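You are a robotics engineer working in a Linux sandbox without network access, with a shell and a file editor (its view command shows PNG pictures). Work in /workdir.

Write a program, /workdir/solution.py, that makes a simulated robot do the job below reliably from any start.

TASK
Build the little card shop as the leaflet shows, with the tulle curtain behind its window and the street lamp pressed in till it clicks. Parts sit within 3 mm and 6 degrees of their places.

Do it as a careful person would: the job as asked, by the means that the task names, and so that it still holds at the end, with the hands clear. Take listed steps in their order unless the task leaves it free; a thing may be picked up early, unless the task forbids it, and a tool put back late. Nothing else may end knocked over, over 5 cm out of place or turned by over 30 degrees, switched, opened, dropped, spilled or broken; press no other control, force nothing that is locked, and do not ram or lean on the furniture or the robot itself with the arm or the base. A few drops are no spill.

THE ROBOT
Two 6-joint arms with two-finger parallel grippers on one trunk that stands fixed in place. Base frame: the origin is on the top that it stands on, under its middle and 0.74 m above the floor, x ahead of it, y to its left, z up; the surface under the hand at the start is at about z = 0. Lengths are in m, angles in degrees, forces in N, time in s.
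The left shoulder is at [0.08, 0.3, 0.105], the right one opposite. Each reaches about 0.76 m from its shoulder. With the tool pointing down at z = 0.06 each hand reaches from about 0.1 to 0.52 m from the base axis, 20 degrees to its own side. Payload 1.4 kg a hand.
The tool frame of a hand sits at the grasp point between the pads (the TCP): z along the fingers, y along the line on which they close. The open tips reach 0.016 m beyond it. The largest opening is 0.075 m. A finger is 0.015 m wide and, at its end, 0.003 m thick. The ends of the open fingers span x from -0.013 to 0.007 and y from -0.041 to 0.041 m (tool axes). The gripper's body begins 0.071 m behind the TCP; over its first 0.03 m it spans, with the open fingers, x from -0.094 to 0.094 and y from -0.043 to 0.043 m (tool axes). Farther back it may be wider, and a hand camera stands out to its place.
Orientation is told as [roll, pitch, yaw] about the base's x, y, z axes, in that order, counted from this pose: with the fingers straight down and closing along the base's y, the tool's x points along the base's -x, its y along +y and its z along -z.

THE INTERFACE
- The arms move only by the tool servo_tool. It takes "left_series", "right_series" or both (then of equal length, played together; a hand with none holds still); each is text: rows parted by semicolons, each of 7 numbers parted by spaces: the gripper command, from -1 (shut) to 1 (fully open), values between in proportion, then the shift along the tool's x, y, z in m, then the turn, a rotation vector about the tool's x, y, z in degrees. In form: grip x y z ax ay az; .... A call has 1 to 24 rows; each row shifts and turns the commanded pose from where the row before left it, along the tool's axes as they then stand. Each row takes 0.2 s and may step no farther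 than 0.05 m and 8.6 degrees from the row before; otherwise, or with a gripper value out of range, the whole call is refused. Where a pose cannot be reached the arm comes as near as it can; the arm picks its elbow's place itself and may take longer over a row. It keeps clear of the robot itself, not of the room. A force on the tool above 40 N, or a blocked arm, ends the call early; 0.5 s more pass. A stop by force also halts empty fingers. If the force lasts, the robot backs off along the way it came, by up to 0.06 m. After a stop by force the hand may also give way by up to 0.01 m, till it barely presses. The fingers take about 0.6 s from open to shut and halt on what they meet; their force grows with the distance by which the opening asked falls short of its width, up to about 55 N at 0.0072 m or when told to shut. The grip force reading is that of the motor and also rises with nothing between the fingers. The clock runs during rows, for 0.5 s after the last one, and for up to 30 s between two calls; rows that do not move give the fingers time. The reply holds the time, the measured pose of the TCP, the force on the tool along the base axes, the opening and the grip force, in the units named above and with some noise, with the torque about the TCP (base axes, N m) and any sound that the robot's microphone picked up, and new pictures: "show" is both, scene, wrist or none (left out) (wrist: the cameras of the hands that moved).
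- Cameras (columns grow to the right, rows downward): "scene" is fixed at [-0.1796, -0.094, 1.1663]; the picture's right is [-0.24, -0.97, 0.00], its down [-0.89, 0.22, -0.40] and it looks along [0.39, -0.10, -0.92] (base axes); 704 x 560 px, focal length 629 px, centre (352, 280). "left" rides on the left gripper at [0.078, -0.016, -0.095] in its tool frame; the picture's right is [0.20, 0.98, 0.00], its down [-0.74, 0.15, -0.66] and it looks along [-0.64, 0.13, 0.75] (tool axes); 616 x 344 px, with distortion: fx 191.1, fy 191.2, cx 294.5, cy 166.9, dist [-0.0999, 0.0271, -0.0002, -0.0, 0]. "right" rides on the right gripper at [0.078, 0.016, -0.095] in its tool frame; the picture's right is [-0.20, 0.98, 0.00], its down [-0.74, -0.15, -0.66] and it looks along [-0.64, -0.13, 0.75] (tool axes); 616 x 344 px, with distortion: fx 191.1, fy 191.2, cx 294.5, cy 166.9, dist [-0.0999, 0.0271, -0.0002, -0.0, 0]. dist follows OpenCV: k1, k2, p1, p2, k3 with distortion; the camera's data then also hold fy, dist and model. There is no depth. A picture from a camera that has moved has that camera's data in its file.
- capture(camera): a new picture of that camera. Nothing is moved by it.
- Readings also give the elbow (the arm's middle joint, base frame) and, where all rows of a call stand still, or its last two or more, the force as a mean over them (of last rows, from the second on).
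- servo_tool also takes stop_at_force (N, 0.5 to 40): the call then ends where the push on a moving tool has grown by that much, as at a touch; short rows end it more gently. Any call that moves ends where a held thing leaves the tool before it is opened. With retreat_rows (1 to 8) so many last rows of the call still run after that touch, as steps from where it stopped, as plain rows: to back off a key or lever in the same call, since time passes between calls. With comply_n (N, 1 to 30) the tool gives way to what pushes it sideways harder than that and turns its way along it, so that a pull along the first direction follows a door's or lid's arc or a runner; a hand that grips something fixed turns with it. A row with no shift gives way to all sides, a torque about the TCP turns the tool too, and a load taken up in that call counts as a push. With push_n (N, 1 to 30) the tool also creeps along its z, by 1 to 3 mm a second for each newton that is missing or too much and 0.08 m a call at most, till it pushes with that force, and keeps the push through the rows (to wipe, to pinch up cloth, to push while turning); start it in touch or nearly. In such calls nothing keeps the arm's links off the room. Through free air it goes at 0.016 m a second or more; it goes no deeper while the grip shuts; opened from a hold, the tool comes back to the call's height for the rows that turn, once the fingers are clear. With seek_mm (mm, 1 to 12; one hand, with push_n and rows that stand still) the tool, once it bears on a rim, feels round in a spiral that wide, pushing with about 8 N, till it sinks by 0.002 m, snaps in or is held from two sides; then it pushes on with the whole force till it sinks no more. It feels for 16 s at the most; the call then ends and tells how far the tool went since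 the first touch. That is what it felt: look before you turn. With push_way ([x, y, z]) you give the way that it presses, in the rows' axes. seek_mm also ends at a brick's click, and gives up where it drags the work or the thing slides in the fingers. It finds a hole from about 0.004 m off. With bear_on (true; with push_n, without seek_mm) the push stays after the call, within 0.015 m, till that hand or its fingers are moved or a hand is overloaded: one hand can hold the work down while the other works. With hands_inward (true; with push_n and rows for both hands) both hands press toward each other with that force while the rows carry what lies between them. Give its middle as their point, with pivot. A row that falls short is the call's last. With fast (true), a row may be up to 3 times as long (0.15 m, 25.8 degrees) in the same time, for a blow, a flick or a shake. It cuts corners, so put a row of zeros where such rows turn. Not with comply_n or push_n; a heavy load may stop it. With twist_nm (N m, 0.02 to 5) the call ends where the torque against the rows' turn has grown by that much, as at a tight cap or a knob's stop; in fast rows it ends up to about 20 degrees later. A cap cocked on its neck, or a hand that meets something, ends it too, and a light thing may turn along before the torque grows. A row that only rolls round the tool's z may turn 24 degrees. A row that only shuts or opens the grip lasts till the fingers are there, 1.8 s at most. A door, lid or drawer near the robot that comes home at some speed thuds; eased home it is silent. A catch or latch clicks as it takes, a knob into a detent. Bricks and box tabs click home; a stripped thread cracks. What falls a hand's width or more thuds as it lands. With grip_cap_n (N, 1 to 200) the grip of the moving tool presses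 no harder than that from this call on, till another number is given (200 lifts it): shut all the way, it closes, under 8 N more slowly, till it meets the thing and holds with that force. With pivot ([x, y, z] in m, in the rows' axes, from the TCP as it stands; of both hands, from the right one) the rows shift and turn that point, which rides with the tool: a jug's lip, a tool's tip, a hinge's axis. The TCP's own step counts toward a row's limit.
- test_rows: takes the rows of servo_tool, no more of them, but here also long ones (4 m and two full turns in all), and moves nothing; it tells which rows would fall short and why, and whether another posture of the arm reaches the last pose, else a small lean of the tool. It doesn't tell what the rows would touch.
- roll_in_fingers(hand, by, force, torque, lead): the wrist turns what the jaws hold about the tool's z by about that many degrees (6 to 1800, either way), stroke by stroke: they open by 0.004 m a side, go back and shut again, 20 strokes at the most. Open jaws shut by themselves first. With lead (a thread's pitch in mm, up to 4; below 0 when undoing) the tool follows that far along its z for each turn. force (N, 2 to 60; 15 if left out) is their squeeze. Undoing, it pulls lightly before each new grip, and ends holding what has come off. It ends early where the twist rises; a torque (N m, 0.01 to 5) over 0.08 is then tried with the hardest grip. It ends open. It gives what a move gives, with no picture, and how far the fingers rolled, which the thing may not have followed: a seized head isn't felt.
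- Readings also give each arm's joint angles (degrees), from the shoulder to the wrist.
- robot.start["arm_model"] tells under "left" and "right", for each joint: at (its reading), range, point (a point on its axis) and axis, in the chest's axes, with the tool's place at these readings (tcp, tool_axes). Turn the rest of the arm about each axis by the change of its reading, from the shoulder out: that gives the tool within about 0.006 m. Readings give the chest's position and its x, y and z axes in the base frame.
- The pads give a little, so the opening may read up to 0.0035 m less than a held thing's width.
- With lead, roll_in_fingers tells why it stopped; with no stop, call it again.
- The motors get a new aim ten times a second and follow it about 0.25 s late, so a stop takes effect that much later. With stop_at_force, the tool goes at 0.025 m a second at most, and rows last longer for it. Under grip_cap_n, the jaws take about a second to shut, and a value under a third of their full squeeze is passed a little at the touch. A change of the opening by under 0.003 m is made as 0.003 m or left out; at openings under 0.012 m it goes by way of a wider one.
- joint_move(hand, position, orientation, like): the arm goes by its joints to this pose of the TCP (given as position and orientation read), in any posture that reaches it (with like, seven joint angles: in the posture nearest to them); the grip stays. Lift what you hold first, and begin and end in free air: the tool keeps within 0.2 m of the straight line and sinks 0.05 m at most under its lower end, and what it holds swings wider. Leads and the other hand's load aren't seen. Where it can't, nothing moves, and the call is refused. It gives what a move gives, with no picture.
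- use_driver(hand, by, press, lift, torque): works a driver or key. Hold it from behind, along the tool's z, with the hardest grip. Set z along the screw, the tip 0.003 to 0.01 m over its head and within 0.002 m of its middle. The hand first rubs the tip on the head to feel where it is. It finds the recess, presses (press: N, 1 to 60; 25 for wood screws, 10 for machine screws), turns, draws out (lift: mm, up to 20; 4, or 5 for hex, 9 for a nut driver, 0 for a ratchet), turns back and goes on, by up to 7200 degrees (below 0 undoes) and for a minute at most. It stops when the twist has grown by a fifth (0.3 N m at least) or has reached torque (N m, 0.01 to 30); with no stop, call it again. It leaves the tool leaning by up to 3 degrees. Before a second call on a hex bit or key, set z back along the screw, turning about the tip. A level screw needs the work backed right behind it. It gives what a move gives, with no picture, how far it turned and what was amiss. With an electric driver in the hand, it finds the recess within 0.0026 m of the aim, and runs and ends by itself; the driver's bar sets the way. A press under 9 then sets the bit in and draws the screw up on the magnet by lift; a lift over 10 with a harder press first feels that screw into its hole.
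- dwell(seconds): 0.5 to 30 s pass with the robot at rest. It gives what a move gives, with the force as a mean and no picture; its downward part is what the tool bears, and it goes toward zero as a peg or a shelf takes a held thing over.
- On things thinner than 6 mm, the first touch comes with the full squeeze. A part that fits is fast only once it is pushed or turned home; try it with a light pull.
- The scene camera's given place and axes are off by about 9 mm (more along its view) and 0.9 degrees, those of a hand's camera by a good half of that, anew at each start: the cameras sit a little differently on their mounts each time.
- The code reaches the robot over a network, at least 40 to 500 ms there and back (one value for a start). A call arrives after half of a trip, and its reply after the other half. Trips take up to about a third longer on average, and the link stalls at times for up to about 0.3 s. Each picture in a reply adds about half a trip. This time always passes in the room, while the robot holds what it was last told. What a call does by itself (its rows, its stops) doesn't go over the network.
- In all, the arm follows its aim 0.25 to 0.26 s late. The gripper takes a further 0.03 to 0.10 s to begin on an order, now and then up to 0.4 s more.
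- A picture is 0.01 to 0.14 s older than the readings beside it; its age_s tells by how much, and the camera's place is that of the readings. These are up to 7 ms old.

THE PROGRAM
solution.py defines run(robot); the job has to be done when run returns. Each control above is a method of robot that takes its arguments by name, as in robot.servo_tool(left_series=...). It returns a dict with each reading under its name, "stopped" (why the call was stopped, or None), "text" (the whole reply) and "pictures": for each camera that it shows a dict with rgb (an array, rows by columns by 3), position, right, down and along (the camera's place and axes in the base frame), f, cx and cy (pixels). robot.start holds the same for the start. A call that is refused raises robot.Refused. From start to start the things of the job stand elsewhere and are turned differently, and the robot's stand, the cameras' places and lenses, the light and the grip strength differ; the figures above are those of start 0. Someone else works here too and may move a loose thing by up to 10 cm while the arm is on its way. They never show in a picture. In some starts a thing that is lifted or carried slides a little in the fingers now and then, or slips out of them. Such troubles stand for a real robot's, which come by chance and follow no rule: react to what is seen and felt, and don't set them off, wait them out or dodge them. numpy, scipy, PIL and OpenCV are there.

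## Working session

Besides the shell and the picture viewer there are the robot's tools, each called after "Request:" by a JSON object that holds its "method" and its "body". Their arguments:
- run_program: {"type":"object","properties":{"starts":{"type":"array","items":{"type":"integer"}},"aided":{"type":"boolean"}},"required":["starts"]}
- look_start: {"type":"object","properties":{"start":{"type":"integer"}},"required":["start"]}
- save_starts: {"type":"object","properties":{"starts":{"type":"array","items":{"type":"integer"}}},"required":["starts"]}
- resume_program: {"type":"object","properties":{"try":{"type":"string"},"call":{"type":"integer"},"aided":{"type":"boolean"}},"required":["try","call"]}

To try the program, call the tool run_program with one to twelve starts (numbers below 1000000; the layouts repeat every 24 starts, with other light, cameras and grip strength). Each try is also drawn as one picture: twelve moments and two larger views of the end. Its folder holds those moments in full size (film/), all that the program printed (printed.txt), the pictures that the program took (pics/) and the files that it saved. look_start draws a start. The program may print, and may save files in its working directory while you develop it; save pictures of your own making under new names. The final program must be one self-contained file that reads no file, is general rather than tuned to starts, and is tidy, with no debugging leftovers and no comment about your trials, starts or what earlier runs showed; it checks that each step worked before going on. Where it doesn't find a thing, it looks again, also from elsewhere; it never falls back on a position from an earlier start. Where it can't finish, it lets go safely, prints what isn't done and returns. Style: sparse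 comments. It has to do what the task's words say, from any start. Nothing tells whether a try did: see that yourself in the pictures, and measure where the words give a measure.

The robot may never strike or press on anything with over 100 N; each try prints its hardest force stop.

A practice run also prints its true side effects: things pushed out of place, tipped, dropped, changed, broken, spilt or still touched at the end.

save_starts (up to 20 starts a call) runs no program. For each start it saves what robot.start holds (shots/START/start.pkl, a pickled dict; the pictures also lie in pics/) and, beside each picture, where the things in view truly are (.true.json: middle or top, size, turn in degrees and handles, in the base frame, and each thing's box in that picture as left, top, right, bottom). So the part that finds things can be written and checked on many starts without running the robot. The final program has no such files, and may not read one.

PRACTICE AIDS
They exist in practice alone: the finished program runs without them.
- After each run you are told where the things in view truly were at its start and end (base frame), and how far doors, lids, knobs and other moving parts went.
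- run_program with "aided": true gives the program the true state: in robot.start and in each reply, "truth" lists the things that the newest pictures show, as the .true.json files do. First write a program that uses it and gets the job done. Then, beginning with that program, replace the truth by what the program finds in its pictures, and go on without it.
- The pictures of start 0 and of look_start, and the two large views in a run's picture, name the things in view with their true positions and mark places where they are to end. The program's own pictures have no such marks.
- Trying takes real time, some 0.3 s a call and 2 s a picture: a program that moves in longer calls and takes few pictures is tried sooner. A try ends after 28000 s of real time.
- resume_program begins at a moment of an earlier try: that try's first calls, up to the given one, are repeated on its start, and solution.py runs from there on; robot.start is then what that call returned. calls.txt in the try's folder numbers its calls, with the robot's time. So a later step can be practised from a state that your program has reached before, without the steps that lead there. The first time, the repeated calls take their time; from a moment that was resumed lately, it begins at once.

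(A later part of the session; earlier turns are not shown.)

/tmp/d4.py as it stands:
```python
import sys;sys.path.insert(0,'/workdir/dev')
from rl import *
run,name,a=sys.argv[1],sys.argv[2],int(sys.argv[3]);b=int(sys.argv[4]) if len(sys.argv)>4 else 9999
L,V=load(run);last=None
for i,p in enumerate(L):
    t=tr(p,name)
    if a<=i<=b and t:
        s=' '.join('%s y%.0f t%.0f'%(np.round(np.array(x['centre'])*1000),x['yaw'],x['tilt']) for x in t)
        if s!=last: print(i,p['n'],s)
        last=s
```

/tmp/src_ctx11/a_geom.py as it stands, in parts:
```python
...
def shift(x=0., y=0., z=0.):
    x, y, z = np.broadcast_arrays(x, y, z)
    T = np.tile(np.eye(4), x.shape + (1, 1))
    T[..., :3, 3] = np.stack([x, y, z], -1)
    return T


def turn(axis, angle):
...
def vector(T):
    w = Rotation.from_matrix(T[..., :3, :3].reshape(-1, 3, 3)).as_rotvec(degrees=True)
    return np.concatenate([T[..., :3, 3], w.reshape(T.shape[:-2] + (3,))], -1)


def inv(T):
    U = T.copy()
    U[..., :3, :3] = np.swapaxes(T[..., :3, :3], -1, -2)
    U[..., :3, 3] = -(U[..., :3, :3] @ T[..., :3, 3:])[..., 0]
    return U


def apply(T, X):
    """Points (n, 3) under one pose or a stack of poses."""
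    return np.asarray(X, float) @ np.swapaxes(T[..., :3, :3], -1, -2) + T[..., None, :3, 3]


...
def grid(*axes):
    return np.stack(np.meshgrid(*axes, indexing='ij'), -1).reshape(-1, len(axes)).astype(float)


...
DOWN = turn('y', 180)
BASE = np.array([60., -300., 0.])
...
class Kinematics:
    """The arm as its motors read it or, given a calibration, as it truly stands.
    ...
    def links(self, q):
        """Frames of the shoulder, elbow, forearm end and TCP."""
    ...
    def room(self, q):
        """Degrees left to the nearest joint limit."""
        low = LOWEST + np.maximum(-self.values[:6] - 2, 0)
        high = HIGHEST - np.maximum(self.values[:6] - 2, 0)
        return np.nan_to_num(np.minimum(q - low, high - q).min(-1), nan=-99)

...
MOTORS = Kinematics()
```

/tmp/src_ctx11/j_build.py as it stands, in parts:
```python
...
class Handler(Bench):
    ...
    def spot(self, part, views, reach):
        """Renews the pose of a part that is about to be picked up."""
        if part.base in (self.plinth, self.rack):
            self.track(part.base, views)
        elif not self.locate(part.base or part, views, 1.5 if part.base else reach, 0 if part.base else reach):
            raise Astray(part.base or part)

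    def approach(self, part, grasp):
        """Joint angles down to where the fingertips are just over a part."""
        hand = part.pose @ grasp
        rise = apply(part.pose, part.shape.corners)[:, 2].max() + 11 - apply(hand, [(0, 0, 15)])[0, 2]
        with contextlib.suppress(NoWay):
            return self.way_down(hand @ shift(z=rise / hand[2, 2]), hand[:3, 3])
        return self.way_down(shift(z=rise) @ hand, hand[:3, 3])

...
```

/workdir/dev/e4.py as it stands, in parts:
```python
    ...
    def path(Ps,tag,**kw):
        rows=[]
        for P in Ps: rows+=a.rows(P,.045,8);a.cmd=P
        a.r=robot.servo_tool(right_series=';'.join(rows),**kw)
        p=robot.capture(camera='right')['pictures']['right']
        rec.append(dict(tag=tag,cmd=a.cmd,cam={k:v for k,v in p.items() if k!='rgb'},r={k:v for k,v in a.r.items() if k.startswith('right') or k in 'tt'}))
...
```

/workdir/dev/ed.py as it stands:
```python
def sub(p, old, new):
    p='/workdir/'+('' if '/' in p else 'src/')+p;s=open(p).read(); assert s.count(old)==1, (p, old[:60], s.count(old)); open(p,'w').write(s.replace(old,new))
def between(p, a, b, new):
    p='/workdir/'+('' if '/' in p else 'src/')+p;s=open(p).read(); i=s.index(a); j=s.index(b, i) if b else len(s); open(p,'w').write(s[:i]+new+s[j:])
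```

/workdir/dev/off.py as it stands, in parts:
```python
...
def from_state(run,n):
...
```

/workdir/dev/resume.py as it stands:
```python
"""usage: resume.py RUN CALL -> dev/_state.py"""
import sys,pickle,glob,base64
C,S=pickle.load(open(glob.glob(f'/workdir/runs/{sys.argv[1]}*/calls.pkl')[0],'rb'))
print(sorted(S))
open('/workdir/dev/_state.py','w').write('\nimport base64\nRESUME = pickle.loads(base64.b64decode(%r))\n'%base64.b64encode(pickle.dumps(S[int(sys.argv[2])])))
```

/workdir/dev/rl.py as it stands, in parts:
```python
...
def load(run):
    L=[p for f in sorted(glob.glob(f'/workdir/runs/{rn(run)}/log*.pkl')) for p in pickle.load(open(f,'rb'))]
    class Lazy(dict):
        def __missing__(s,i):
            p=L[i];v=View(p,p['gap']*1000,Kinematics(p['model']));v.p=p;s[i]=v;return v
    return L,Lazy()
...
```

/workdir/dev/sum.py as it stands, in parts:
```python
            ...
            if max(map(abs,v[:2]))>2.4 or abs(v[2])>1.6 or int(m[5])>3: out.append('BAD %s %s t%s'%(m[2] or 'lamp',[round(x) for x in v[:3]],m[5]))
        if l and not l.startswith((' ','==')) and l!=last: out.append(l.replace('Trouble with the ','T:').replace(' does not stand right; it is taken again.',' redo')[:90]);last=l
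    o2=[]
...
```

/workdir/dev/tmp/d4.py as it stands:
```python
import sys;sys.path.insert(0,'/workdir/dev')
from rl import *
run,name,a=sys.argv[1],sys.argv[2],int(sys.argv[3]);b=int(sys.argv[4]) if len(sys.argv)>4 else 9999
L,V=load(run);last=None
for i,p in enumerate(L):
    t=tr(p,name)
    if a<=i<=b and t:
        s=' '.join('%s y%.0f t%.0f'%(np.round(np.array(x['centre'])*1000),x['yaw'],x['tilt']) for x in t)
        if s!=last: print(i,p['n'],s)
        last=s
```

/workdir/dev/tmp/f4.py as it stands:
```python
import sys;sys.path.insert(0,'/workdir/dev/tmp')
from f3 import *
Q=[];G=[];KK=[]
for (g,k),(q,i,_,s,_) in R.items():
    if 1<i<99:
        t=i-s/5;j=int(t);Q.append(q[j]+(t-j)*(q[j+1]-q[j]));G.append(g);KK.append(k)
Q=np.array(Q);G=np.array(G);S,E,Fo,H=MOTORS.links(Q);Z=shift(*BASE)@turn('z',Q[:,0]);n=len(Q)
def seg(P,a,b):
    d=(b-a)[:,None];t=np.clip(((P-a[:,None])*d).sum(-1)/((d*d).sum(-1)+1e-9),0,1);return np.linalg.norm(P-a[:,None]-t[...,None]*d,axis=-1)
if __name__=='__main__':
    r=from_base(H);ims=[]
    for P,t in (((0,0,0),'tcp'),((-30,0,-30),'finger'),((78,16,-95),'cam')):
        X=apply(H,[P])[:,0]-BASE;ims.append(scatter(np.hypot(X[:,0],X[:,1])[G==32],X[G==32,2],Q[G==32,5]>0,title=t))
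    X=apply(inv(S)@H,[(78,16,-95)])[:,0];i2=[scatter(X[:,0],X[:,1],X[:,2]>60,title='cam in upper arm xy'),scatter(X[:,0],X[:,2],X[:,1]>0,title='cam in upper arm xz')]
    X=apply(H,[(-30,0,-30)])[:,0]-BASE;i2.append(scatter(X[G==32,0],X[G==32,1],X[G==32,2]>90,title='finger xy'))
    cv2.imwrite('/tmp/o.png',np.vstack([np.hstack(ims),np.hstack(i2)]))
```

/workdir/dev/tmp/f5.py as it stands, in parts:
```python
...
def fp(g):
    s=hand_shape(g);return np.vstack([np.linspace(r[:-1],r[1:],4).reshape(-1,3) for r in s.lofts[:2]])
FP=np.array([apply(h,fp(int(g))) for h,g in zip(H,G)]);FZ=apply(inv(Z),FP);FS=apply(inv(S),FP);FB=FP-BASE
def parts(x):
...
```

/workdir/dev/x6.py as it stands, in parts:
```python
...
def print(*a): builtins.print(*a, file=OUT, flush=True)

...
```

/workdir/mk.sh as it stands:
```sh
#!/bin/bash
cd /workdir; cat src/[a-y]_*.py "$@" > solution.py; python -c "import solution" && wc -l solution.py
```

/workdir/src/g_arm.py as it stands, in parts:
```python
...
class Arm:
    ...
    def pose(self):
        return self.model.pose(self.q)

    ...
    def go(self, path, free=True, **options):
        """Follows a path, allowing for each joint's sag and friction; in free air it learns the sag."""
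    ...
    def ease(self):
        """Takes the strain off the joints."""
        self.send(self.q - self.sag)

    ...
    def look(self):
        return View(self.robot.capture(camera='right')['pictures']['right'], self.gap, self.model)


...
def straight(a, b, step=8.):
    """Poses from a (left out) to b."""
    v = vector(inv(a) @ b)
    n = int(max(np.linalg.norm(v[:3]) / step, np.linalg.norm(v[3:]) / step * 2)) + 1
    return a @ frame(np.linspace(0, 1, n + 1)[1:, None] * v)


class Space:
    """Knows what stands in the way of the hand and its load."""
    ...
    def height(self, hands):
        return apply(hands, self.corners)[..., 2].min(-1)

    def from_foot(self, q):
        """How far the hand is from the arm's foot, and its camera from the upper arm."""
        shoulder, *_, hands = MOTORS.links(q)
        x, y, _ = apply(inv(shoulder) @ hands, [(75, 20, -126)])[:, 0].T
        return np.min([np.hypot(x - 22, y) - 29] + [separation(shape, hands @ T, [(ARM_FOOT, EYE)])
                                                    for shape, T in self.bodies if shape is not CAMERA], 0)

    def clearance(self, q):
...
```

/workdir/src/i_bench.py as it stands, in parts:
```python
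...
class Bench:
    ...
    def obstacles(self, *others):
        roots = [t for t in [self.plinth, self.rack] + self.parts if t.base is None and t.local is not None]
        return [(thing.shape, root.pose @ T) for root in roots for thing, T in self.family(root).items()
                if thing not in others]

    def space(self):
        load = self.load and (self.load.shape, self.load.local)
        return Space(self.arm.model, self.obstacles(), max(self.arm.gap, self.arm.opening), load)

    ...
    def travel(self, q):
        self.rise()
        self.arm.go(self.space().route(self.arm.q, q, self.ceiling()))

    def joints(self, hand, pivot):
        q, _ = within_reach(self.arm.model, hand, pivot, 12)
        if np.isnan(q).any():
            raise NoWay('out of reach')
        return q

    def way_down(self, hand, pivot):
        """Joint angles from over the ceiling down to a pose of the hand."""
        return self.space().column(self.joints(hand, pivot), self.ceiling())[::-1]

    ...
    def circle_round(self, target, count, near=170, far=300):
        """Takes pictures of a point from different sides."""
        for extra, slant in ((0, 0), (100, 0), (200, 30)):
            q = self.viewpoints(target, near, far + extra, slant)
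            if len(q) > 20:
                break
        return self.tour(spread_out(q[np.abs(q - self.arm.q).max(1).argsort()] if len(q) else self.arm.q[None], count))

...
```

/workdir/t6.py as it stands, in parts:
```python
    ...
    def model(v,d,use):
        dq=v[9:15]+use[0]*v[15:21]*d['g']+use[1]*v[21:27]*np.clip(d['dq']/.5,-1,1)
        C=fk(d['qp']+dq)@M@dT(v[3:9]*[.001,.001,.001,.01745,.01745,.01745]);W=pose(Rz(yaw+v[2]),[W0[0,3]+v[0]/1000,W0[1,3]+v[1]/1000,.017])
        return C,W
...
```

```bash
cd /workdir && cat > dev/tmp/f7.py <<'E'
import sys;sys.path.insert(0,'/workdir/dev')
from off import *
b=from_state('32_2',130);p=b.by['dress form'];print(vector(p.pose),vector(b.plinth.pose),b.arm.model.values)
sp=Space(b.arm.model,b.obstacles(p),39);rad=np.degrees(np.arctan2(*(p.pose[:2,3]-BASE[:2])[::-1]))
for z in (56,63,22):
  for tilt in (0,20,30,35,40,45,50,55):
    T=shift(*p.pose[:2,3],z)@turn('z',rad+np.array([-60,-45,-30,-15,0]))@turn('y',tilt)@DOWN@shift(z=-11);q=b.arm.model.joints(T)
    ff=sp.from_foot(q);sp.from_foot=lambda q:np.full(len(q),99.);c=sp.clearance(q);del sp.from_foot
    print(z,tilt,' | '.join('%3.0f %3.0f %3.0f'%x for x in zip(ff,c,b.arm.model.room(q))))
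E
python dev/tmp/f7.py
```

```text
[ 119.01 -273.98    0.26    0.01    0.     -0.  ] [ 244.2  -352.84    0.54    0.07    0.09  -97.83] [-0.    0.44  0.43  2.12  1.79 -0.35  1.56  5.57 -6.42 -0.63 -0.01 -0.14  0.52  0.34 -1.11]
56 0  -4  19  12 |   5  22  13 |  16  25  14 |  15  23  14 |  -3  19  14
56 20  10   7  12 |  12  -4  12 |  15  -3  12 |  18  -4  12 |   8  -2  12
56 30  10   7  11 |  10 -14  11 |  15 -16  10 |  19 -16  10 |  14  -4  10
56 35  10   7  10 |   9 -16  10 |  14 -16  10 |  18 -16   9 |  17  -5   9
56 40  10   7  10 |  10 -15   9 |  13 -15   9 |  16 -16   8 |  18 -10   8
56 45  10   8   9 |  10 -15   8 |  14 -16   7 |  16 -16   7 |  18 -14   7
56 50  10   7   8 |  10 -15   7 |  14 -16   6 |  17 -15   6 |  19 -15   6
56 55   9   6   7 |  10 -15   6 |  13 -16   5 |  16 -16   4 |  18 -21   4
63 0  -3  25  10 |   5  25  11 |  17  29  12 |  17  25  13 |  -1  25  13
63 20  11   8  10 |  12  -1  10 |  15   3  10 |  20  -0  10 |  10  -1  10
63 30  10   7   9 |  10 -11   9 |  15 -12   9 |  19 -13   8 |  15  -3   8
63 35  10   7   8 |   9 -14   8 |  14 -15   8 |  18 -15   7 |  18  -4   7
63 40  10   8   8 |   9 -15   7 |  13 -15   7 |  16 -16   6 |  19  -6   6
63 45  10   7   7 |   9 -16   6 |  13 -15   6 |  16 -15   5 |  18 -10   5
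63 50  10   7   6 |  10 -16   5 |  14 -16   5 |  17 -16   4 |  19 -14   4
63 55   9   7   6 |  10 -15   4 |  14 -16   3 |  17 -16   3 |  19 -15   3
22 0  -5   8  20 |   4   3  21 |  16   9  22 |  11   6  23 |  -6   1  23
22 20  10   7  21 |  12 -15  21 |  16 -16  21 |  11 -16  21 |  -1 -15  21
22 30   9   7  20 |  11 -14  20 |  14 -16  20 |  16 -16  19 |   8 -15  19
22 35   9   7  20 |  10 -16  19 |  14 -22  19 |  17 -19  18 |  11 -15  18
22 40   9   5  19 |   9 -14  18 |  14 -26  17 |  17 -20  17 |  11 -15  17
22 45   9  -6  18 |   8 -16  17 |  12 -22  16 |  16 -18  15 |  11 -21  15
22 50   9  -8  17 |   9 -15  16 |  12 -19  14 |  15 -18  14 |  11 -34  14
22 55   9  -8  16 |   9 -16  14 |  13 -19  13 |  15 -15  12 |  11 -34  12
```

```bash
cd /workdir && cat > dev/tmp/f7.py <<'E'
import sys;sys.path.insert(0,'/workdir/dev');sys.path.insert(0,'/workdir/dev/tmp')
import f5
from off import *
x=pickle.load(open('/tmp/x.pkl','rb'))
def margin(q,g):
    f5.S,_,_,f5.H=MOTORS.links(q);Z=shift(*BASE)@turn('z',q[:,0]);FP=apply(f5.H,f5.fp(g));f5.FZ=apply(inv(Z),FP);f5.FS=apply(inv(f5.S),FP);f5.FB=FP-BASE
    return f5.parts(x).min(1)
b=from_state('32_2',130);p=b.by['dress form'];rad=np.degrees(np.arctan2(*(p.pose[:2,3]-BASE[:2])[::-1]))
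v=b.arm.model.values.copy()
for z,gap,dx,rolls in ((56,39,0,[0]),(56,29,0,[0]),(58,29,3,[0]),(68,15,0,[0]),(68,15,3,[0]),(56,29,0,[-10,0,10]),(56,39,0,[-10,0,10]),(56,39,0,[-20,0,20])):
    o=[]
    for j4,j5 in ((2.1,1.8),(0,0),(-3,-2),(-3,2)):
        v[3:5]=j4,j5;m=Kinematics(v);sp=Space(m,b.obstacles(p),gap);C=grid(range(-105,106,15),range(-10,56,5),rolls)
        T=shift(*p.pose[:2,3],z)@turn('z',rad+C[:,0])@turn('x',C[:,2])@turn('y',C[:,1])@DOWN@shift(-dx,0,-11);q=m.joints(T);k=m.room(q)>1;q,C=q[k],C[k]
        sp.from_foot=lambda q:np.full(len(q),99.);c=sp.clearance(q);mg=np.where(c>2,margin(q,gap),-99);i=mg.argmax()
        o.append('%5.1f c%2.0f %s'%(mg[i],c[i],C[i].astype(int)))
    print(z,gap,dx,' | '.join(o))
E
python dev/tmp/f7.py
```

```text
56 39 0   6.8 c 6 [-60  55   0] |  -2.4 c 6 [-60  55   0] |  -9.2 c11 [60 55  0] |  -8.8 c 6 [-60  55   0]
56 29 0   9.3 c 6 [-60  55   0] |   0.6 c 6 [-60  55   0] |  -7.5 c12 [60 55  0] |  -4.6 c 6 [-60  55   0]
58 29 3  10.7 c 6 [-60  55   0] |   1.7 c 6 [-60  55   0] |  -6.7 c12 [60 55  0] |  -3.7 c 6 [-60  55   0]
68 15 0   8.6 c 7 [-60  55   0] |  -0.1 c 7 [-60  55   0] |  -7.7 c22 [60 40  0] |  -5.5 c12 [-75  45   0]
68 15 3  10.5 c 8 [-60  55   0] |   1.5 c 8 [-60  55   0] |  -6.7 c22 [60 45  0] |  -3.0 c 8 [-60  45   0]
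56 29 0   9.3 c 6 [-60  55   0] |   1.1 c 3 [  0  20 -10] |  -3.0 c 3 [  0  20 -10] |  -4.6 c 6 [-60  55   0]
56 39 0   6.8 c 6 [-60  55   0] |   1.1 c 3 [  0  20 -10] |  -1.5 c 3 [  0  20 -10] |  -7.0 c 3 [  0  20 -10]
56 39 0   7.8 c 5 [  0  15 -20] |   3.4 c 5 [  0  15 -20] |   0.0 c 5 [  0  15 -20] |  -8.4 c 5 [  0  15 -20]
```

```bash
cd /workdir && python dev/tmp/d4.py 32_2 "dress form" 0 | head -3; python dev/tmp/d4.py 32_2 "plinth" 0 | head -3; ./mk.sh dev/hook.py dev/x6.py
```

```text
6 16 [ 130. -270.   35.] y1 t0
0 4 [ 256. -348.   51.] y-97 t0
2116 solution.py
```

Request:
{"method": "run_program", "body": {"starts": [2,20], "aided": true}}

```text
start 2: the program ran to its end; ended at 750 s after 330 calls; force stops 0; side effects: none; picture: runs/040_start2/film.png
truly, at the start (base frame, m): shop plinth middle [0.256, -0.348, 0.051], turned -97.0 degrees; striped rear wall middle [0.438, -0.128, 0.048], turned -90.0 degrees; short side wall middle [0.27, -0.168, 0.048], turned -90.0 degrees; short side wall middle [0.326, -0.088, 0.048], turned -90.0 degrees; shop front wall middle [0.382, -0.128, 0.048], turned -90.0 degrees; tulle curtain middle [0.214, -0.168, 0.045], turned -90.0 degrees; arched gate middle [0.212, -0.078, 0.04], turned -90.0 degrees; little shop counter middle [0.402, -0.458, 0.017], turned 118.0 degrees; little rose pot middle [0.44, -0.37, 0.016], turned 174.0 degrees; little rose pot middle [0.073, -0.577, 0.016], turned 152.0 degrees; lattice roof middle [0.381, -0.652, 0.023], turned -106.0 degrees; roof sign middle [0.268, -0.083, 0.024], turned -90.0 degrees; brick chimney middle [0.233, -0.552, 0.017], turned 106.0 degrees; little street lamp middle [0.277, -0.646, 0.038], turned 87.0 degrees; blue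 house page middle [0.37, 0.295, 0.005], turned -92.0 degrees; card shop leaflet middle [0.581, -0.356, 0.133], turned -87.0 degrees
truly, at the end (base frame, m): shop plinth middle [0.256, -0.348, 0.051], turned -97.0 degrees; striped rear wall middle [0.438, -0.128, 0.048], turned -90.0 degrees; short side wall middle [0.27, -0.168, 0.048], turned -90.0 degrees; short side wall middle [0.326, -0.088, 0.048], turned -90.0 degrees; shop front wall middle [0.382, -0.128, 0.048], turned -90.0 degrees; tulle curtain middle [0.214, -0.168, 0.045], turned -90.0 degrees; arched gate middle [0.212, -0.078, 0.04], turned -90.0 degrees; little rose pot middle [0.44, -0.37, 0.016], turned 174.0 degrees; little rose pot middle [0.073, -0.577, 0.016], turned 152.0 degrees; lattice roof middle [0.381, -0.652, 0.023], turned -106.0 degrees; roof sign middle [0.268, -0.083, 0.024], turned -90.0 degrees; brick chimney middle [0.233, -0.552, 0.017], turned 106.0 degrees; little street lamp middle [0.277, -0.646, 0.038], turned 87.0 degrees; blue house page middle [0.37, 0.295, 0.005], turned -92.0 degrees; shop-front cover middle [0.218, 0.25, 0.006], turned -88.0 degrees; scrapbook leaflet middle [0.579, 0.43, 0.133], turned -90.0 degrees

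start 20: the program ran to its end; ended at 1248 s after 754 calls; force stops 0; side effects: none; picture: runs/040_start20/film.png
truly, at the start (base frame, m): shop plinth middle [0.258, -0.311, 0.051], turned 70.0 degrees; striped rear wall middle [0.435, -0.075, 0.048], turned -90.0 degrees; short side wall middle [0.267, -0.115, 0.048], turned -90.0 degrees; short side wall middle [0.323, -0.035, 0.048], turned -90.0 degrees; shop front wall middle [0.379, -0.075, 0.048], turned -90.0 degrees; tulle curtain middle [0.211, -0.115, 0.045], turned -90.0 degrees; arched gate middle [0.21, -0.025, 0.04], turned -90.0 degrees; little dress form middle [0.205, -0.467, 0.035], turned 144.0 degrees; little shop counter middle [0.143, -0.487, 0.017], turned -103.0 degrees; little rose pot middle [0.428, -0.275, 0.016], turned 162.0 degrees; little rose pot middle [0.265, -0.654, 0.016], turned -98.0 degrees; lattice roof middle [0.386, -0.553, 0.023], turned -101.0 degrees; roof sign middle [0.266, -0.03, 0.024], turned -90.0 degrees; brick chimney middle [0.11, -0.573, 0.017], turned 64.0 degrees; little street lamp middle [0.245, -0.536, 0.038], turned 80.0 degrees; blue house page middle [0.37, 0.345, 0.005], turned -92.0 degrees
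truly, at the end (base frame, m): shop plinth middle [0.258, -0.311, 0.051], turned 71.0 degrees; striped rear wall middle [0.199, -0.291, 0.058], turned -109.0 degrees; short side wall middle [0.216, -0.372, 0.058], turned 161.0 degrees; little rose pot middle [0.328, -0.286, 0.024], turned -113.0 degrees; little rose pot middle [0.315, -0.324, 0.024], turned -131.0 degrees; lattice roof middle [0.239, -0.304, 0.118], turned 72.0 degrees; roof sign middle [0.234, -0.319, 0.149], turned -107.0 degrees; brick chimney middle [0.249, -0.271, 0.148], turned 73.0 degrees; little street lamp middle [0.289, -0.406, 0.046], turned 77.0 degrees; blue house page middle [0.37, 0.345, 0.005], turned -92.0 degrees; brass thumb nut middle [0.27, 0.18, 0.006], turned 90.0 degrees; shop-front cover middle [0.218, 0.3, 0.006], turned -88.0 degrees; card shop leaflet middle [0.591, -0.32, 0.133], turned -90.0 degrees; wooden spacer bead middle [0.218, 0.19, 0.005], turned 90.0 degrees; brass thumb nut middle [0.27, 0.124, 0.006], turned 90.0 degrees; scrapbook leaflet middle [0.579, 0.48, 0.133], turned -90.0 degrees
```

```bash
cd /workdir && python dev/sum.py 40; grep -n -A14 "== dress" runs/040_start2/dev.txt | head -50 | cut -c1-170
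```

```text
start2 slid counter[-0.75 4. -2. ] | T:dress form: the dress form is not where it was. | !the arm would meet the | T:dress form: the hand did not get where it was sent. | T:dress form: the dress form is not where it was. | Stopping: the dress form could not be set in. | Not done: dress form, curtain, rear wall, left wall, right wall, gate, front wall, left po | t 748.8
start20 curtain x5 | BAD curtain [1, 7, 0] t11 | The curtain redo | BAD curtain [0, -6, 0] t11 | The shop is built. | t 1247.8
29:== dress form cost 6.1 tilt 10 [ 1.91  0.   66.83] to [ 138. -684.    0.] pic 45 call 120
30-   locate dress form 45 0.00 [ 118.45 -273.46    0.58   -0.  ]
31-Trouble with the dress form: the dress form is not where it was.
32- recover 123 46
33-   search dress form 0.68 0.54 tilt 0
34-   locate dress form 51 0.55 [ 118.11 -273.87    0.31   -0.  ]
35:== dress form cost 6.1 tilt 10 [ 1.91  0.   66.83] to [ 138. -684.    0.] pic 52 call 142
36-   locate dress form 52 0.00 [ 118.11 -273.87    0.31   -0.  ]
37-Trouble with the dress form: the dress form is not where it was.
38- recover 145 53
39-   search dress form 0.65 0.52 tilt 0
40-   locate dress form 58 0.61 [ 118.3  -273.61    0.35    0.  ]
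41:== dress form cost 6.1 tilt 10 [ 1.91  0.   66.83] to [ 138. -684.    0.] pic 59 call 164
42-   locate dress form 59 0.73 [ 117.96 -274.38    0.35    0.  ]
43-   locate dress form 60 0.73 [ 117.96 -274.38    0.35    0.  ]
44-   !! call 169 None ["right hand out of reach, approached as far as the arm can: row 2 (row 2: the arm would meet the robot's body; short by 0.006 m and 0.0 degrees)"]
45-Trouble with the dress form: the hand did not get where it was sent.
46- recover 169 61
47:== dress form cost 10.2 tilt 10 [ 1.91  0.   66.83] to [ 138. -684.    0.] pic 61 call 195
48-   locate dress form 61 0.00 [ 117.96 -274.38    0.35    0.  ]
49-Trouble with the dress form: the dress form is not where it was.
50- recover 198 62
51-   search dress form 0.68 0.54 tilt 0
52-   locate dress form 67 0.61 [ 118.73 -273.77    0.79    0.  ]
53:== dress form cost 10.0 tilt 10 [ 1.91  0.   66.83] to [ 138. -684.    0.] pic 68 call 238
54-   locate dress form 68 0.00 [ 118.73 -273.77    0.79    0.  ]
55-Trouble with the dress form: the dress form is not where it was.
56- recover 240 69
57-   search dress form 0.64 0.57 tilt 0
58-   locate dress form 74 0.60 [ 119.18 -273.8     0.66    0.  ]
59:== dress form cost 9.9 tilt 10 [ 1.91  0.   66.83] to [ 138. -684.    0.] pic 75 call 283
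60-   locate dress form 75 0.00 [ 119.18 -273.8     0.66    0.  ]
61-Trouble with the dress form: the dress form is not where it was.
62- recover 285 76
63-   search dress form 0.71 0.52 tilt 0
64-   locate dress form 81 0.49 [ 118.73 -274.09    0.51   -0.  ]
65:== dress form cost 10.0 tilt 10 [ 1.91  0.   66.83] to [ 138. -684.    0.] pic 82 call 325
66-   locate dress form 82 0.00 [ 118.73 -274.09    0.51   -0.  ]
67-Trouble with the dress form: the dress form is not where it was.
68-Stopping: the dress form could not be set in.
69-Not done: dress form, curtain, rear wall, left wall, right wall, gate, front wall, left pot, right pot, lamp, roof, chimney, sign.
70-t 748.8
```

```bash
cd /workdir && grep -n "examine\|straddle\|^==" runs/040_start20/dev.txt | cut -c1-170; python dev/tmp/d4.py 40_20 curtain 60
```

```text
17:== counter cost 0.6 tilt -0 [ 0.  0. 31.] to [-34.  34.  16.] pic 37 call 88
27: examine counter 0.56 [ 0.2  0.9  0.  -0.2 -0.   0. ] TRUE [-0.78  0.16 -0.    1.  ] tilt 0 pic 45 1
28:== dress form cost 0.0 tilt -0 [ 0.  0. 54.] to [26. 14. 16.] pic 45 call 123
38: examine dress form 0.56 [-0.4  0.2  0.   0.2 -0.1  0. ] TRUE [ -0.46   0.62  -0.   129.  ] tilt 0 pic 53 1
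39:== curtain cost 0.7 tilt -5 [18.  0. 77.] to [26. -8. 16.] pic 53 call 153
60: examine curtain 0.58 [-0.  -0.1  0.  10.3  0.1 -0.4] TRUE [   0.91    7.15    0.   -180.  ] tilt 11 pic 68 7
62:== curtain cost 2.9 tilt -15 [18.  0. 77.] to [26. -8. 16.] pic 68 call 239
66:   straddle [-0.57 -0.65  1.69  0.66 -0.77 -0.36] 0.5
71: examine curtain 0.53 [  0.4   0.3   1.1 -10.8  -0.8  -0.3] TRUE [   0.07   -6.29   -0.   -180.  ] tilt 11 pic 79 7
73:== curtain cost 2.9 tilt -15 [18.  0. 77.] to [26. -8. 16.] pic 79 call 278
77:   straddle [-0.17 -0.26  0.12  0.01  0.    0.21] 0.0
81: examine curtain 0.57 [-0.7 -1.2 -0.3 -1.7 -0.1  1.1] TRUE [   0.01    0.03   -0.   -179.  ] tilt 1 pic 86 3
82:== rear wall cost 2.5 tilt -15 [-20.   0.  66.] to [  0.  62. 101.] pic 86 call 311
93: examine rear wall 0.51 [-0.  -0.3 -0.   0.2  0.1  0.2] TRUE [  -0.3    0.3   -0.  -180. ] tilt 0 pic 94 1
94:== left wall cost 0.6 tilt -10 [ 0.  0. 70.] to [-72.  20. 101.] pic 94 call 347
105: examine left wall 0.58 [-0.  -0.3  0.   0.2  0.  -0.2] TRUE [ 0.65 -0.15  0.    0.  ] tilt 0 pic 102 1
106:== right wall cost 0.5 tilt -10 [ 0.  0. 70.] to [ 72.  20. 101.] pic 102 call 388
117: examine right wall 0.50 [ 0.  -0.3  0.   0.2 -0.   0.2] TRUE [0.22 0.64 0.   0.  ] tilt 0 pic 110 1
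118:== gate cost 0.1 tilt -0 [ 0.  0. 60.] to [-38. -39.  16.] pic 110 call 424
129: examine gate 0.44 [ 0.3  0.1  0.1 -2.2  0.1  0.4] TRUE [  0.43   0.68   0.   179.  ] tilt 0 pic 120 3
130: examine curtain 0.74 [-0.5  1.4 -0.1  0.8 -0.2  0.6] TRUE [   0.96    0.36   -0.   -179.  ] tilt 0 pic 123 3
131: examine gate 0.57 [-0.7  0.2 -0.   0.5 -0.2 -0.7] TRUE [  0.43   0.68   0.   179.  ] tilt 0 pic 125 2
132:== front wall cost 4.7 tilt -0 [-17.   0.  67.] to [  0. -22. 101.] pic 125 call 471
143: examine front wall 0.75 [ 0.1 -0.4 -0.1 -0.1 -0.1  0.1] TRUE [ 0.22 -0.13 -0.    0.  ] tilt 0 pic 133 1
144:== left pot cost 1.3 tilt -0 [ 0.  0. 27.] to [  6. -58.  16.] pic 133 call 507
154: examine left pot 0.59 [ 0.4  0.6  0.1 -0.1  0.  -0. ] TRUE [  0.27  -0.13   0.   158.  ] tilt 0 pic 141 1
155:== right pot cost 1.3 tilt -0 [ 0.  0. 27.] to [ 46. -58.  16.] pic 141 call 544
165: examine right pot 0.60 [-0.4 -0.5  0.   0.1 -0.1  0. ] TRUE [  0.43  -0.05   0.   176.  ] tilt 0 pic 149 1
166:== lamp cost 0.8 tilt -0 [ 0.  0. 23.] to [-80. -60.  16.] pic 149 call 575
180: examine curtain 0.63 [-0.1  1.   1.5  0.8 -0.1  0.3] TRUE [   0.96    0.36   -0.   -179.  ] tilt 0 pic 160 2
181: examine gate 0.48 [-0.1 -0.   0.  -2.4 -0.  -0.2] TRUE [  0.43   0.68  -0.   179.  ] tilt 0 pic 162 2
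183:== roof cost 0.4 tilt -5 [ 0.  0. 47.] to [  0.  20. 101.] pic 163 call 632
190: examine roof 0.74 [ 0.5 -0.3  0.1 -0.  -0.   0.2] TRUE [ 0.43  0.24 -0.    1.  ] tilt 0 pic 171 1
191:== chimney cost 1.2 tilt -10 [ 0.  0. 33.] to [35.  0. 46.] pic 171 call 673
201: examine chimney 0.59 [-0.4 -0.3 -0.2 -0.1  0.  -0.4] TRUE [-0.28 -0.98  0.13  0.93] tilt 0 pic 179 1
202:== sign cost 5.5 tilt -10 [-10.   0.  31.] to [-16.   0.  46.] pic 179 call 709
213: examine sign 0.57 [ 0.7 -1.3 -1.6 -1.1  0.1  1.4] TRUE [   0.43    1.37    0.05 -177.88] tilt 1 pic 189 3
60 203 [ 274. -289.   58.] y-109 t1
61 223 [ 268. -286.   46.] y-110 t11
71 256 [ 274. -289.   47.] y-109 t1
72 264 [ 280. -291.   46.] y-109 t11
82 295 [ 273. -288.   47.] y-109 t0
83 303 [ 274. -289.   47.] y-108 t1
93 346 [ 274. -288.   47.] y-108 t0
```

```bash
cd /workdir/dev && cat > /tmp/ed1.py <<'E'
from ed import *
between('j_build.py','    def approach(self, part, grasp):','    def straddle','''    def approach(self, part, grasp):
        """Joint angles down to where the fingertips are just over a part, and from there on to the grasp."""
        hand = part.pose @ grasp
        way = self.way_down(hand, hand[:3, 3])
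        over = self.space().height(self.arm.model.pose(way)) > apply(part.pose, part.shape.corners)[:, 2].max() + 7
        return way[over], way[over.sum() - 1:]

    def reach_for(self, part, grasp):
        arm, way = self.arm, self.approach(part, grasp)[1]
        goal = arm.model.pose(way[-1])
        for _ in range(3):
            if np.linalg.norm((arm.pose - goal)[:3, 3]) > 2:
                arm.go(way, stop_at_force=15)
                arm.ease()
                way = arm.model.joints(straight(arm.pose, goal))

''')
between('j_build.py','        self.travel(self.approach(part, grasp)[0])','        views.append(arm.look())','''        self.travel(self.approach(part, grasp)[0][0])
        views = [arm.look()]
        try:
            self.spot(part, views, 9)
        except Astray:
            views = self.circle_round(part.middle, 2, 150, 260)
            self.spot(part, views, 9)
            self.travel(self.approach(part, grasp)[0][0])
        arm.go(self.approach(part, grasp)[0])
''')
E
PYTHONPATH=. python /tmp/ed1.py && cd .. && sed -i 's/ and l!=last: out/: out/' dev/sum.py && python dev/resume.py 040_start2 119 2>&1 | head -1
```

```text
[85, 96, 115, 116, 139, 161, 172, 214, 258, 301]
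```

```bash
cd /workdir && python dev/resume.py 040_start2/ 116 && ./mk.sh dev/hook.py dev/_state.py dev/x6.py
```

```text
Traceback (most recent call last):
  File "/workdir/dev/resume.py", line 3, in <module>
    C,S=pickle.load(open(glob.glob(f'/workdir/runs/{sys.argv[1]}*/calls.pkl')[0],'rb'))
                         ~~~~~~~~~~~~~~~~~~~~~~~~~~~~~~~~~~~~~~~~~~~~~~~~~~~~^^^
IndexError: list index out of range
```

Request:
{"method": "resume_program", "body": {"try": "040_start2", "call": 116, "aided": true}}

```text
start 2: the program ran to its end; ended at 402 s after 49 calls; force stops 0; side effects: none; picture: runs/041_start2/film.png
truly, at the start (base frame, m): shop plinth middle [0.256, -0.348, 0.051], turned -97.0 degrees; striped rear wall middle [0.438, -0.128, 0.048], turned -90.0 degrees; short side wall middle [0.27, -0.168, 0.048], turned -90.0 degrees; short side wall middle [0.326, -0.088, 0.048], turned -90.0 degrees; shop front wall middle [0.382, -0.128, 0.048], turned -90.0 degrees; tulle curtain middle [0.214, -0.168, 0.045], turned -90.0 degrees; arched gate middle [0.212, -0.078, 0.04], turned -90.0 degrees; little shop counter middle [0.402, -0.458, 0.017], turned 118.0 degrees; little rose pot middle [0.44, -0.37, 0.016], turned 174.0 degrees; little rose pot middle [0.073, -0.577, 0.016], turned 152.0 degrees; lattice roof middle [0.381, -0.652, 0.023], turned -106.0 degrees; roof sign middle [0.268, -0.083, 0.024], turned -90.0 degrees; brick chimney middle [0.233, -0.552, 0.017], turned 106.0 degrees; little street lamp middle [0.277, -0.646, 0.038], turned 87.0 degrees; blue house page middle [0.37, 0.295, 0.005], turned -92.0 degrees; card shop leaflet middle [0.581, -0.356, 0.133], turned -87.0 degrees
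truly, at the end (base frame, m): shop plinth middle [0.256, -0.348, 0.051], turned -97.0 degrees; striped rear wall middle [0.438, -0.128, 0.048], turned -90.0 degrees; short side wall middle [0.27, -0.168, 0.048], turned -90.0 degrees; short side wall middle [0.326, -0.088, 0.048], turned -90.0 degrees; shop front wall middle [0.382, -0.128, 0.048], turned -90.0 degrees; tulle curtain middle [0.214, -0.168, 0.045], turned -90.0 degrees; arched gate middle [0.212, -0.078, 0.04], turned -90.0 degrees; little shop counter middle [0.294, -0.318, 0.025], turned 83.0 degrees; little rose pot middle [0.44, -0.37, 0.016], turned 174.0 degrees; little rose pot middle [0.073, -0.577, 0.016], turned 152.0 degrees; lattice roof middle [0.381, -0.652, 0.023], turned -106.0 degrees; roof sign middle [0.268, -0.083, 0.024], turned -90.0 degrees; brick chimney middle [0.233, -0.552, 0.017], turned 106.0 degrees; little street lamp middle [0.277, -0.646, 0.038], turned 87.0 degrees; blue house page middle [0.37, 0.295, 0.005], turned -92.0 degrees; slotted panel stand middle [0.324, -0.128, 0.009], turned -90.0 degrees
```

```bash
cd /workdir && python dev/sum.py 41; grep -n -A14 "== dress" runs/041*/dev.txt | head -50 | cut -c1-170
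```

```text
start2 CRASH Traceback (most recent call last): | TypeError: 'NoneType' object is not subscriptable
```

```bash
cd /workdir && tail -32 runs/041*/dev.txt | cut -c1-150; sed -i 's#{sys.argv\[1\]}\*/calls#{sys.argv[1]}/calls#' dev/resume.py; python dev/resume.py 040_start2 116 && ./mk.sh dev/hook.py dev/_state.py dev/x6.py
```

```text
   search rack 0.59 0.48 tilt 0
   search roof 0.73 0.69 tilt 0
   search counter 0.00 0.00 
   search dress form 0.63 0.51 tilt 0
   search left pot 0.58 0.67 tilt 0
   search right pot 0.74 0.52 tilt 0
   search lamp 0.61 0.68 tilt 0
   search chimney 0.58 0.72 tilt 0
   locate rack 22 0.47 [ 314.38 -132.77    0.25  -90.68]
CRASH Traceback (most recent call last):
  File "solution.py", line 2112, in run
    _run(Spy(robot)); B[0].arm.look(); print('t', B[0].arm.reply['t'])
    ~~~~^^^^^^^^^^^^
  File "solution.py", line 1965, in run
    builder.survey()
    ~~~~~~~~~~~~~~^^
  File "solution.py", line 2072, in g
    r = f(self, *a, **k)
  File "solution.py", line 1371, in survey
    self.find(thing)
    ~~~~~~~~~^^^^^^^
  File "solution.py", line 1441, in find
    for n, near in enumerate([thing.local[:3, 3]] * 2 * (thing.local is not None) + [None] * 2):
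                              ~~~~~~~~~~~^^^^^^^
TypeError: 'NoneType' object is not subscriptable

[85, 96, 115, 116, 139, 161, 172, 214, 258, 301]
2124 solution.py
```

```bash
cd /workdir/dev && cat > /tmp/ed1.py <<'E'
from ed import *
sub('i_bench.py','''        for n, near in enumerate([thing.local[:3, 3]] * 2 * (thing.local is not None) + [None] * 2):''','''        for n, near in enumerate(([] if thing.local is None else [thing.pose[:3, 3]] * 2) + [None] * 2):''')
E
PYTHONPATH=. python /tmp/ed1.py && cd .. && ./mk.sh dev/hook.py dev/_state.py dev/x6.py
```

```text
2124 solution.py
```

Request:
{"method": "resume_program", "body": {"try": "040_start2", "call": 116, "aided": true}}

```text
start 2: the program ran to its end; ended at 1441 s after 613 calls; force stops 0; side effects: none; picture: runs/042_start2/film.png
truly, at the start (base frame, m): shop plinth middle [0.256, -0.348, 0.051], turned -97.0 degrees; striped rear wall middle [0.438, -0.128, 0.048], turned -90.0 degrees; short side wall middle [0.27, -0.168, 0.048], turned -90.0 degrees; short side wall middle [0.326, -0.088, 0.048], turned -90.0 degrees; shop front wall middle [0.382, -0.128, 0.048], turned -90.0 degrees; tulle curtain middle [0.214, -0.168, 0.045], turned -90.0 degrees; arched gate middle [0.212, -0.078, 0.04], turned -90.0 degrees; little shop counter middle [0.402, -0.458, 0.017], turned 118.0 degrees; little rose pot middle [0.44, -0.37, 0.016], turned 174.0 degrees; little rose pot middle [0.073, -0.577, 0.016], turned 152.0 degrees; lattice roof middle [0.381, -0.652, 0.023], turned -106.0 degrees; roof sign middle [0.268, -0.083, 0.024], turned -90.0 degrees; brick chimney middle [0.233, -0.552, 0.017], turned 106.0 degrees; little street lamp middle [0.277, -0.646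, 0.038], turned 87.0 degrees; blue house page middle [0.37, 0.295, 0.005], turned -92.0 degrees; card shop leaflet middle [0.581, -0.356, 0.133], turned -87.0 degrees
truly, at the end (base frame, m): shop plinth middle [0.256, -0.348, 0.051], turned -97.0 degrees; shop front wall middle [0.234, -0.345, 0.058], turned -97.0 degrees; little rose pot middle [0.192, -0.386, 0.024], turned 123.0 degrees; lattice roof middle [0.276, -0.351, 0.118], turned -96.0 degrees; roof sign middle [0.277, -0.335, 0.149], turned 85.0 degrees; brick chimney middle [0.272, -0.385, 0.148], turned 84.0 degrees; blue house page middle [0.37, 0.295, 0.005], turned -92.0 degrees; shop-front cover middle [0.218, 0.25, 0.006], turned -88.0 degrees; scrapbook leaflet middle [0.579, 0.43, 0.133], turned -90.0 degrees; card shop leaflet middle [0.581, -0.356, 0.133], turned -87.0 degrees; brass thumb nut middle [0.27, 0.13, 0.006], turned 90.0 degrees; back cover middle [0.23, 0.43, 0.035], turned -90.0 degrees; wooden spacer bead middle [0.218, 0.14, 0.005], turned 90.0 degrees; brass thumb nut middle [0.27, 0.074, 0.006], turned 90.0 degrees; slotted panel stand middle [0.324, -0.128, 0.009], turned -90.0 degrees; wooden spacer bead middle [0.218, 0.092, 0.005], turned 90.0 degrees
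```

```bash
cd /workdir && python dev/sum.py 42; grep -n -A14 "== dress" runs/042*/dev.txt | head -40 | cut -c1-170
```

```text
start2 BAD curtain [0, -6, 0] t11 | The curtain redo | The shop is built. | t 1439.9
1:== dress form cost 6.1 tilt 10 [ 1.91  0.   66.83] to [ 138. -684.    0.] pic 0 call 120
2-   locate dress form 0 0.00 [ 118.45 -273.46    0.58   -0.  ]
3-   locate dress form 2 0.55 [ 118.72 -273.75    0.61   -0.  ]
4-   locate dress form 3 0.55 [ 118.66 -273.75    0.6    -0.  ]
5-   take [-2.48 -1.   -0.1   0.   -0.47  0.  ] [-2.48 -1.   -0.1   0.   -0.47  0.  ]
6-   gap 17.4 force 54 call 139
7-   lower -3 [ 1.42  3.03 -0.65  0.19 -0.09 -0.  ] F [0.2, -0.4, 2.9]
8:== dress form cost 0.0 tilt -0 [ 0.  0. 54.] to [26. 14. 16.] pic 8 call 148
9-   locate dress form 8 0.66 [ 133.56 -680.9     0.03   26.48]
10-   locate dress form 9 0.66 [ 133.49 -681.01    0.12   26.48]
11-   take [-0.2  -0.28  1.47 -0.96 -0.37 -0.  ] [-0.2  -0.28  1.47 -0.96 -0.37 -0.  ]
12-   gap 17.4 force 54 call 163
13-   plinth [ 244.55 -351.59   -0.16  -97.59] [106.   587.57 213.34 105.     4.75]
14-   plinth [ 244.92 -352.19   -0.24  -97.71] [ 87.   412.98 169.18  81.     4.95]
15-   plinth [ 244.69 -351.98    0.03  -97.64] [ 85.   409.98 152.59  79.     6.85]
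16-   lower -2 [-0.48 -1.37 -0.37 -0.21 -0.1  -0.11] F [1.7, 0.4, 4.6]
17-   press 6 [-1.69 -1.57 -0.86 -0.26  0.11 -0.11] F [1.3, 0.2, 8.7]
18- examine dress form 0.47 [ 0.1 -0.8 -0.   0.2 -0.1  0. ] TRUE [ 0.57 -0.66  0.   12.  ] tilt 0 pic 16 1
19-== curtain cost 0.8 tilt -5 [18.  0. 77.] to [26. -8. 16.] pic 16 call 190
20-   locate rack 16 0.56 [ 313.82 -133.09    0.89  -90.87]
21-   locate rack 17 0.56 [ 313.64 -133.12    1.3   -90.86]
22-   take [-1.14 -0.14 -0.86  0.48 -0.43  0.11] [-0.98  0.   -0.86  0.   -0.42 -0.  ]
```

```bash
cd /workdir && ./mk.sh dev/hook.py dev/x6.py
```

```text
2121 solution.py
```

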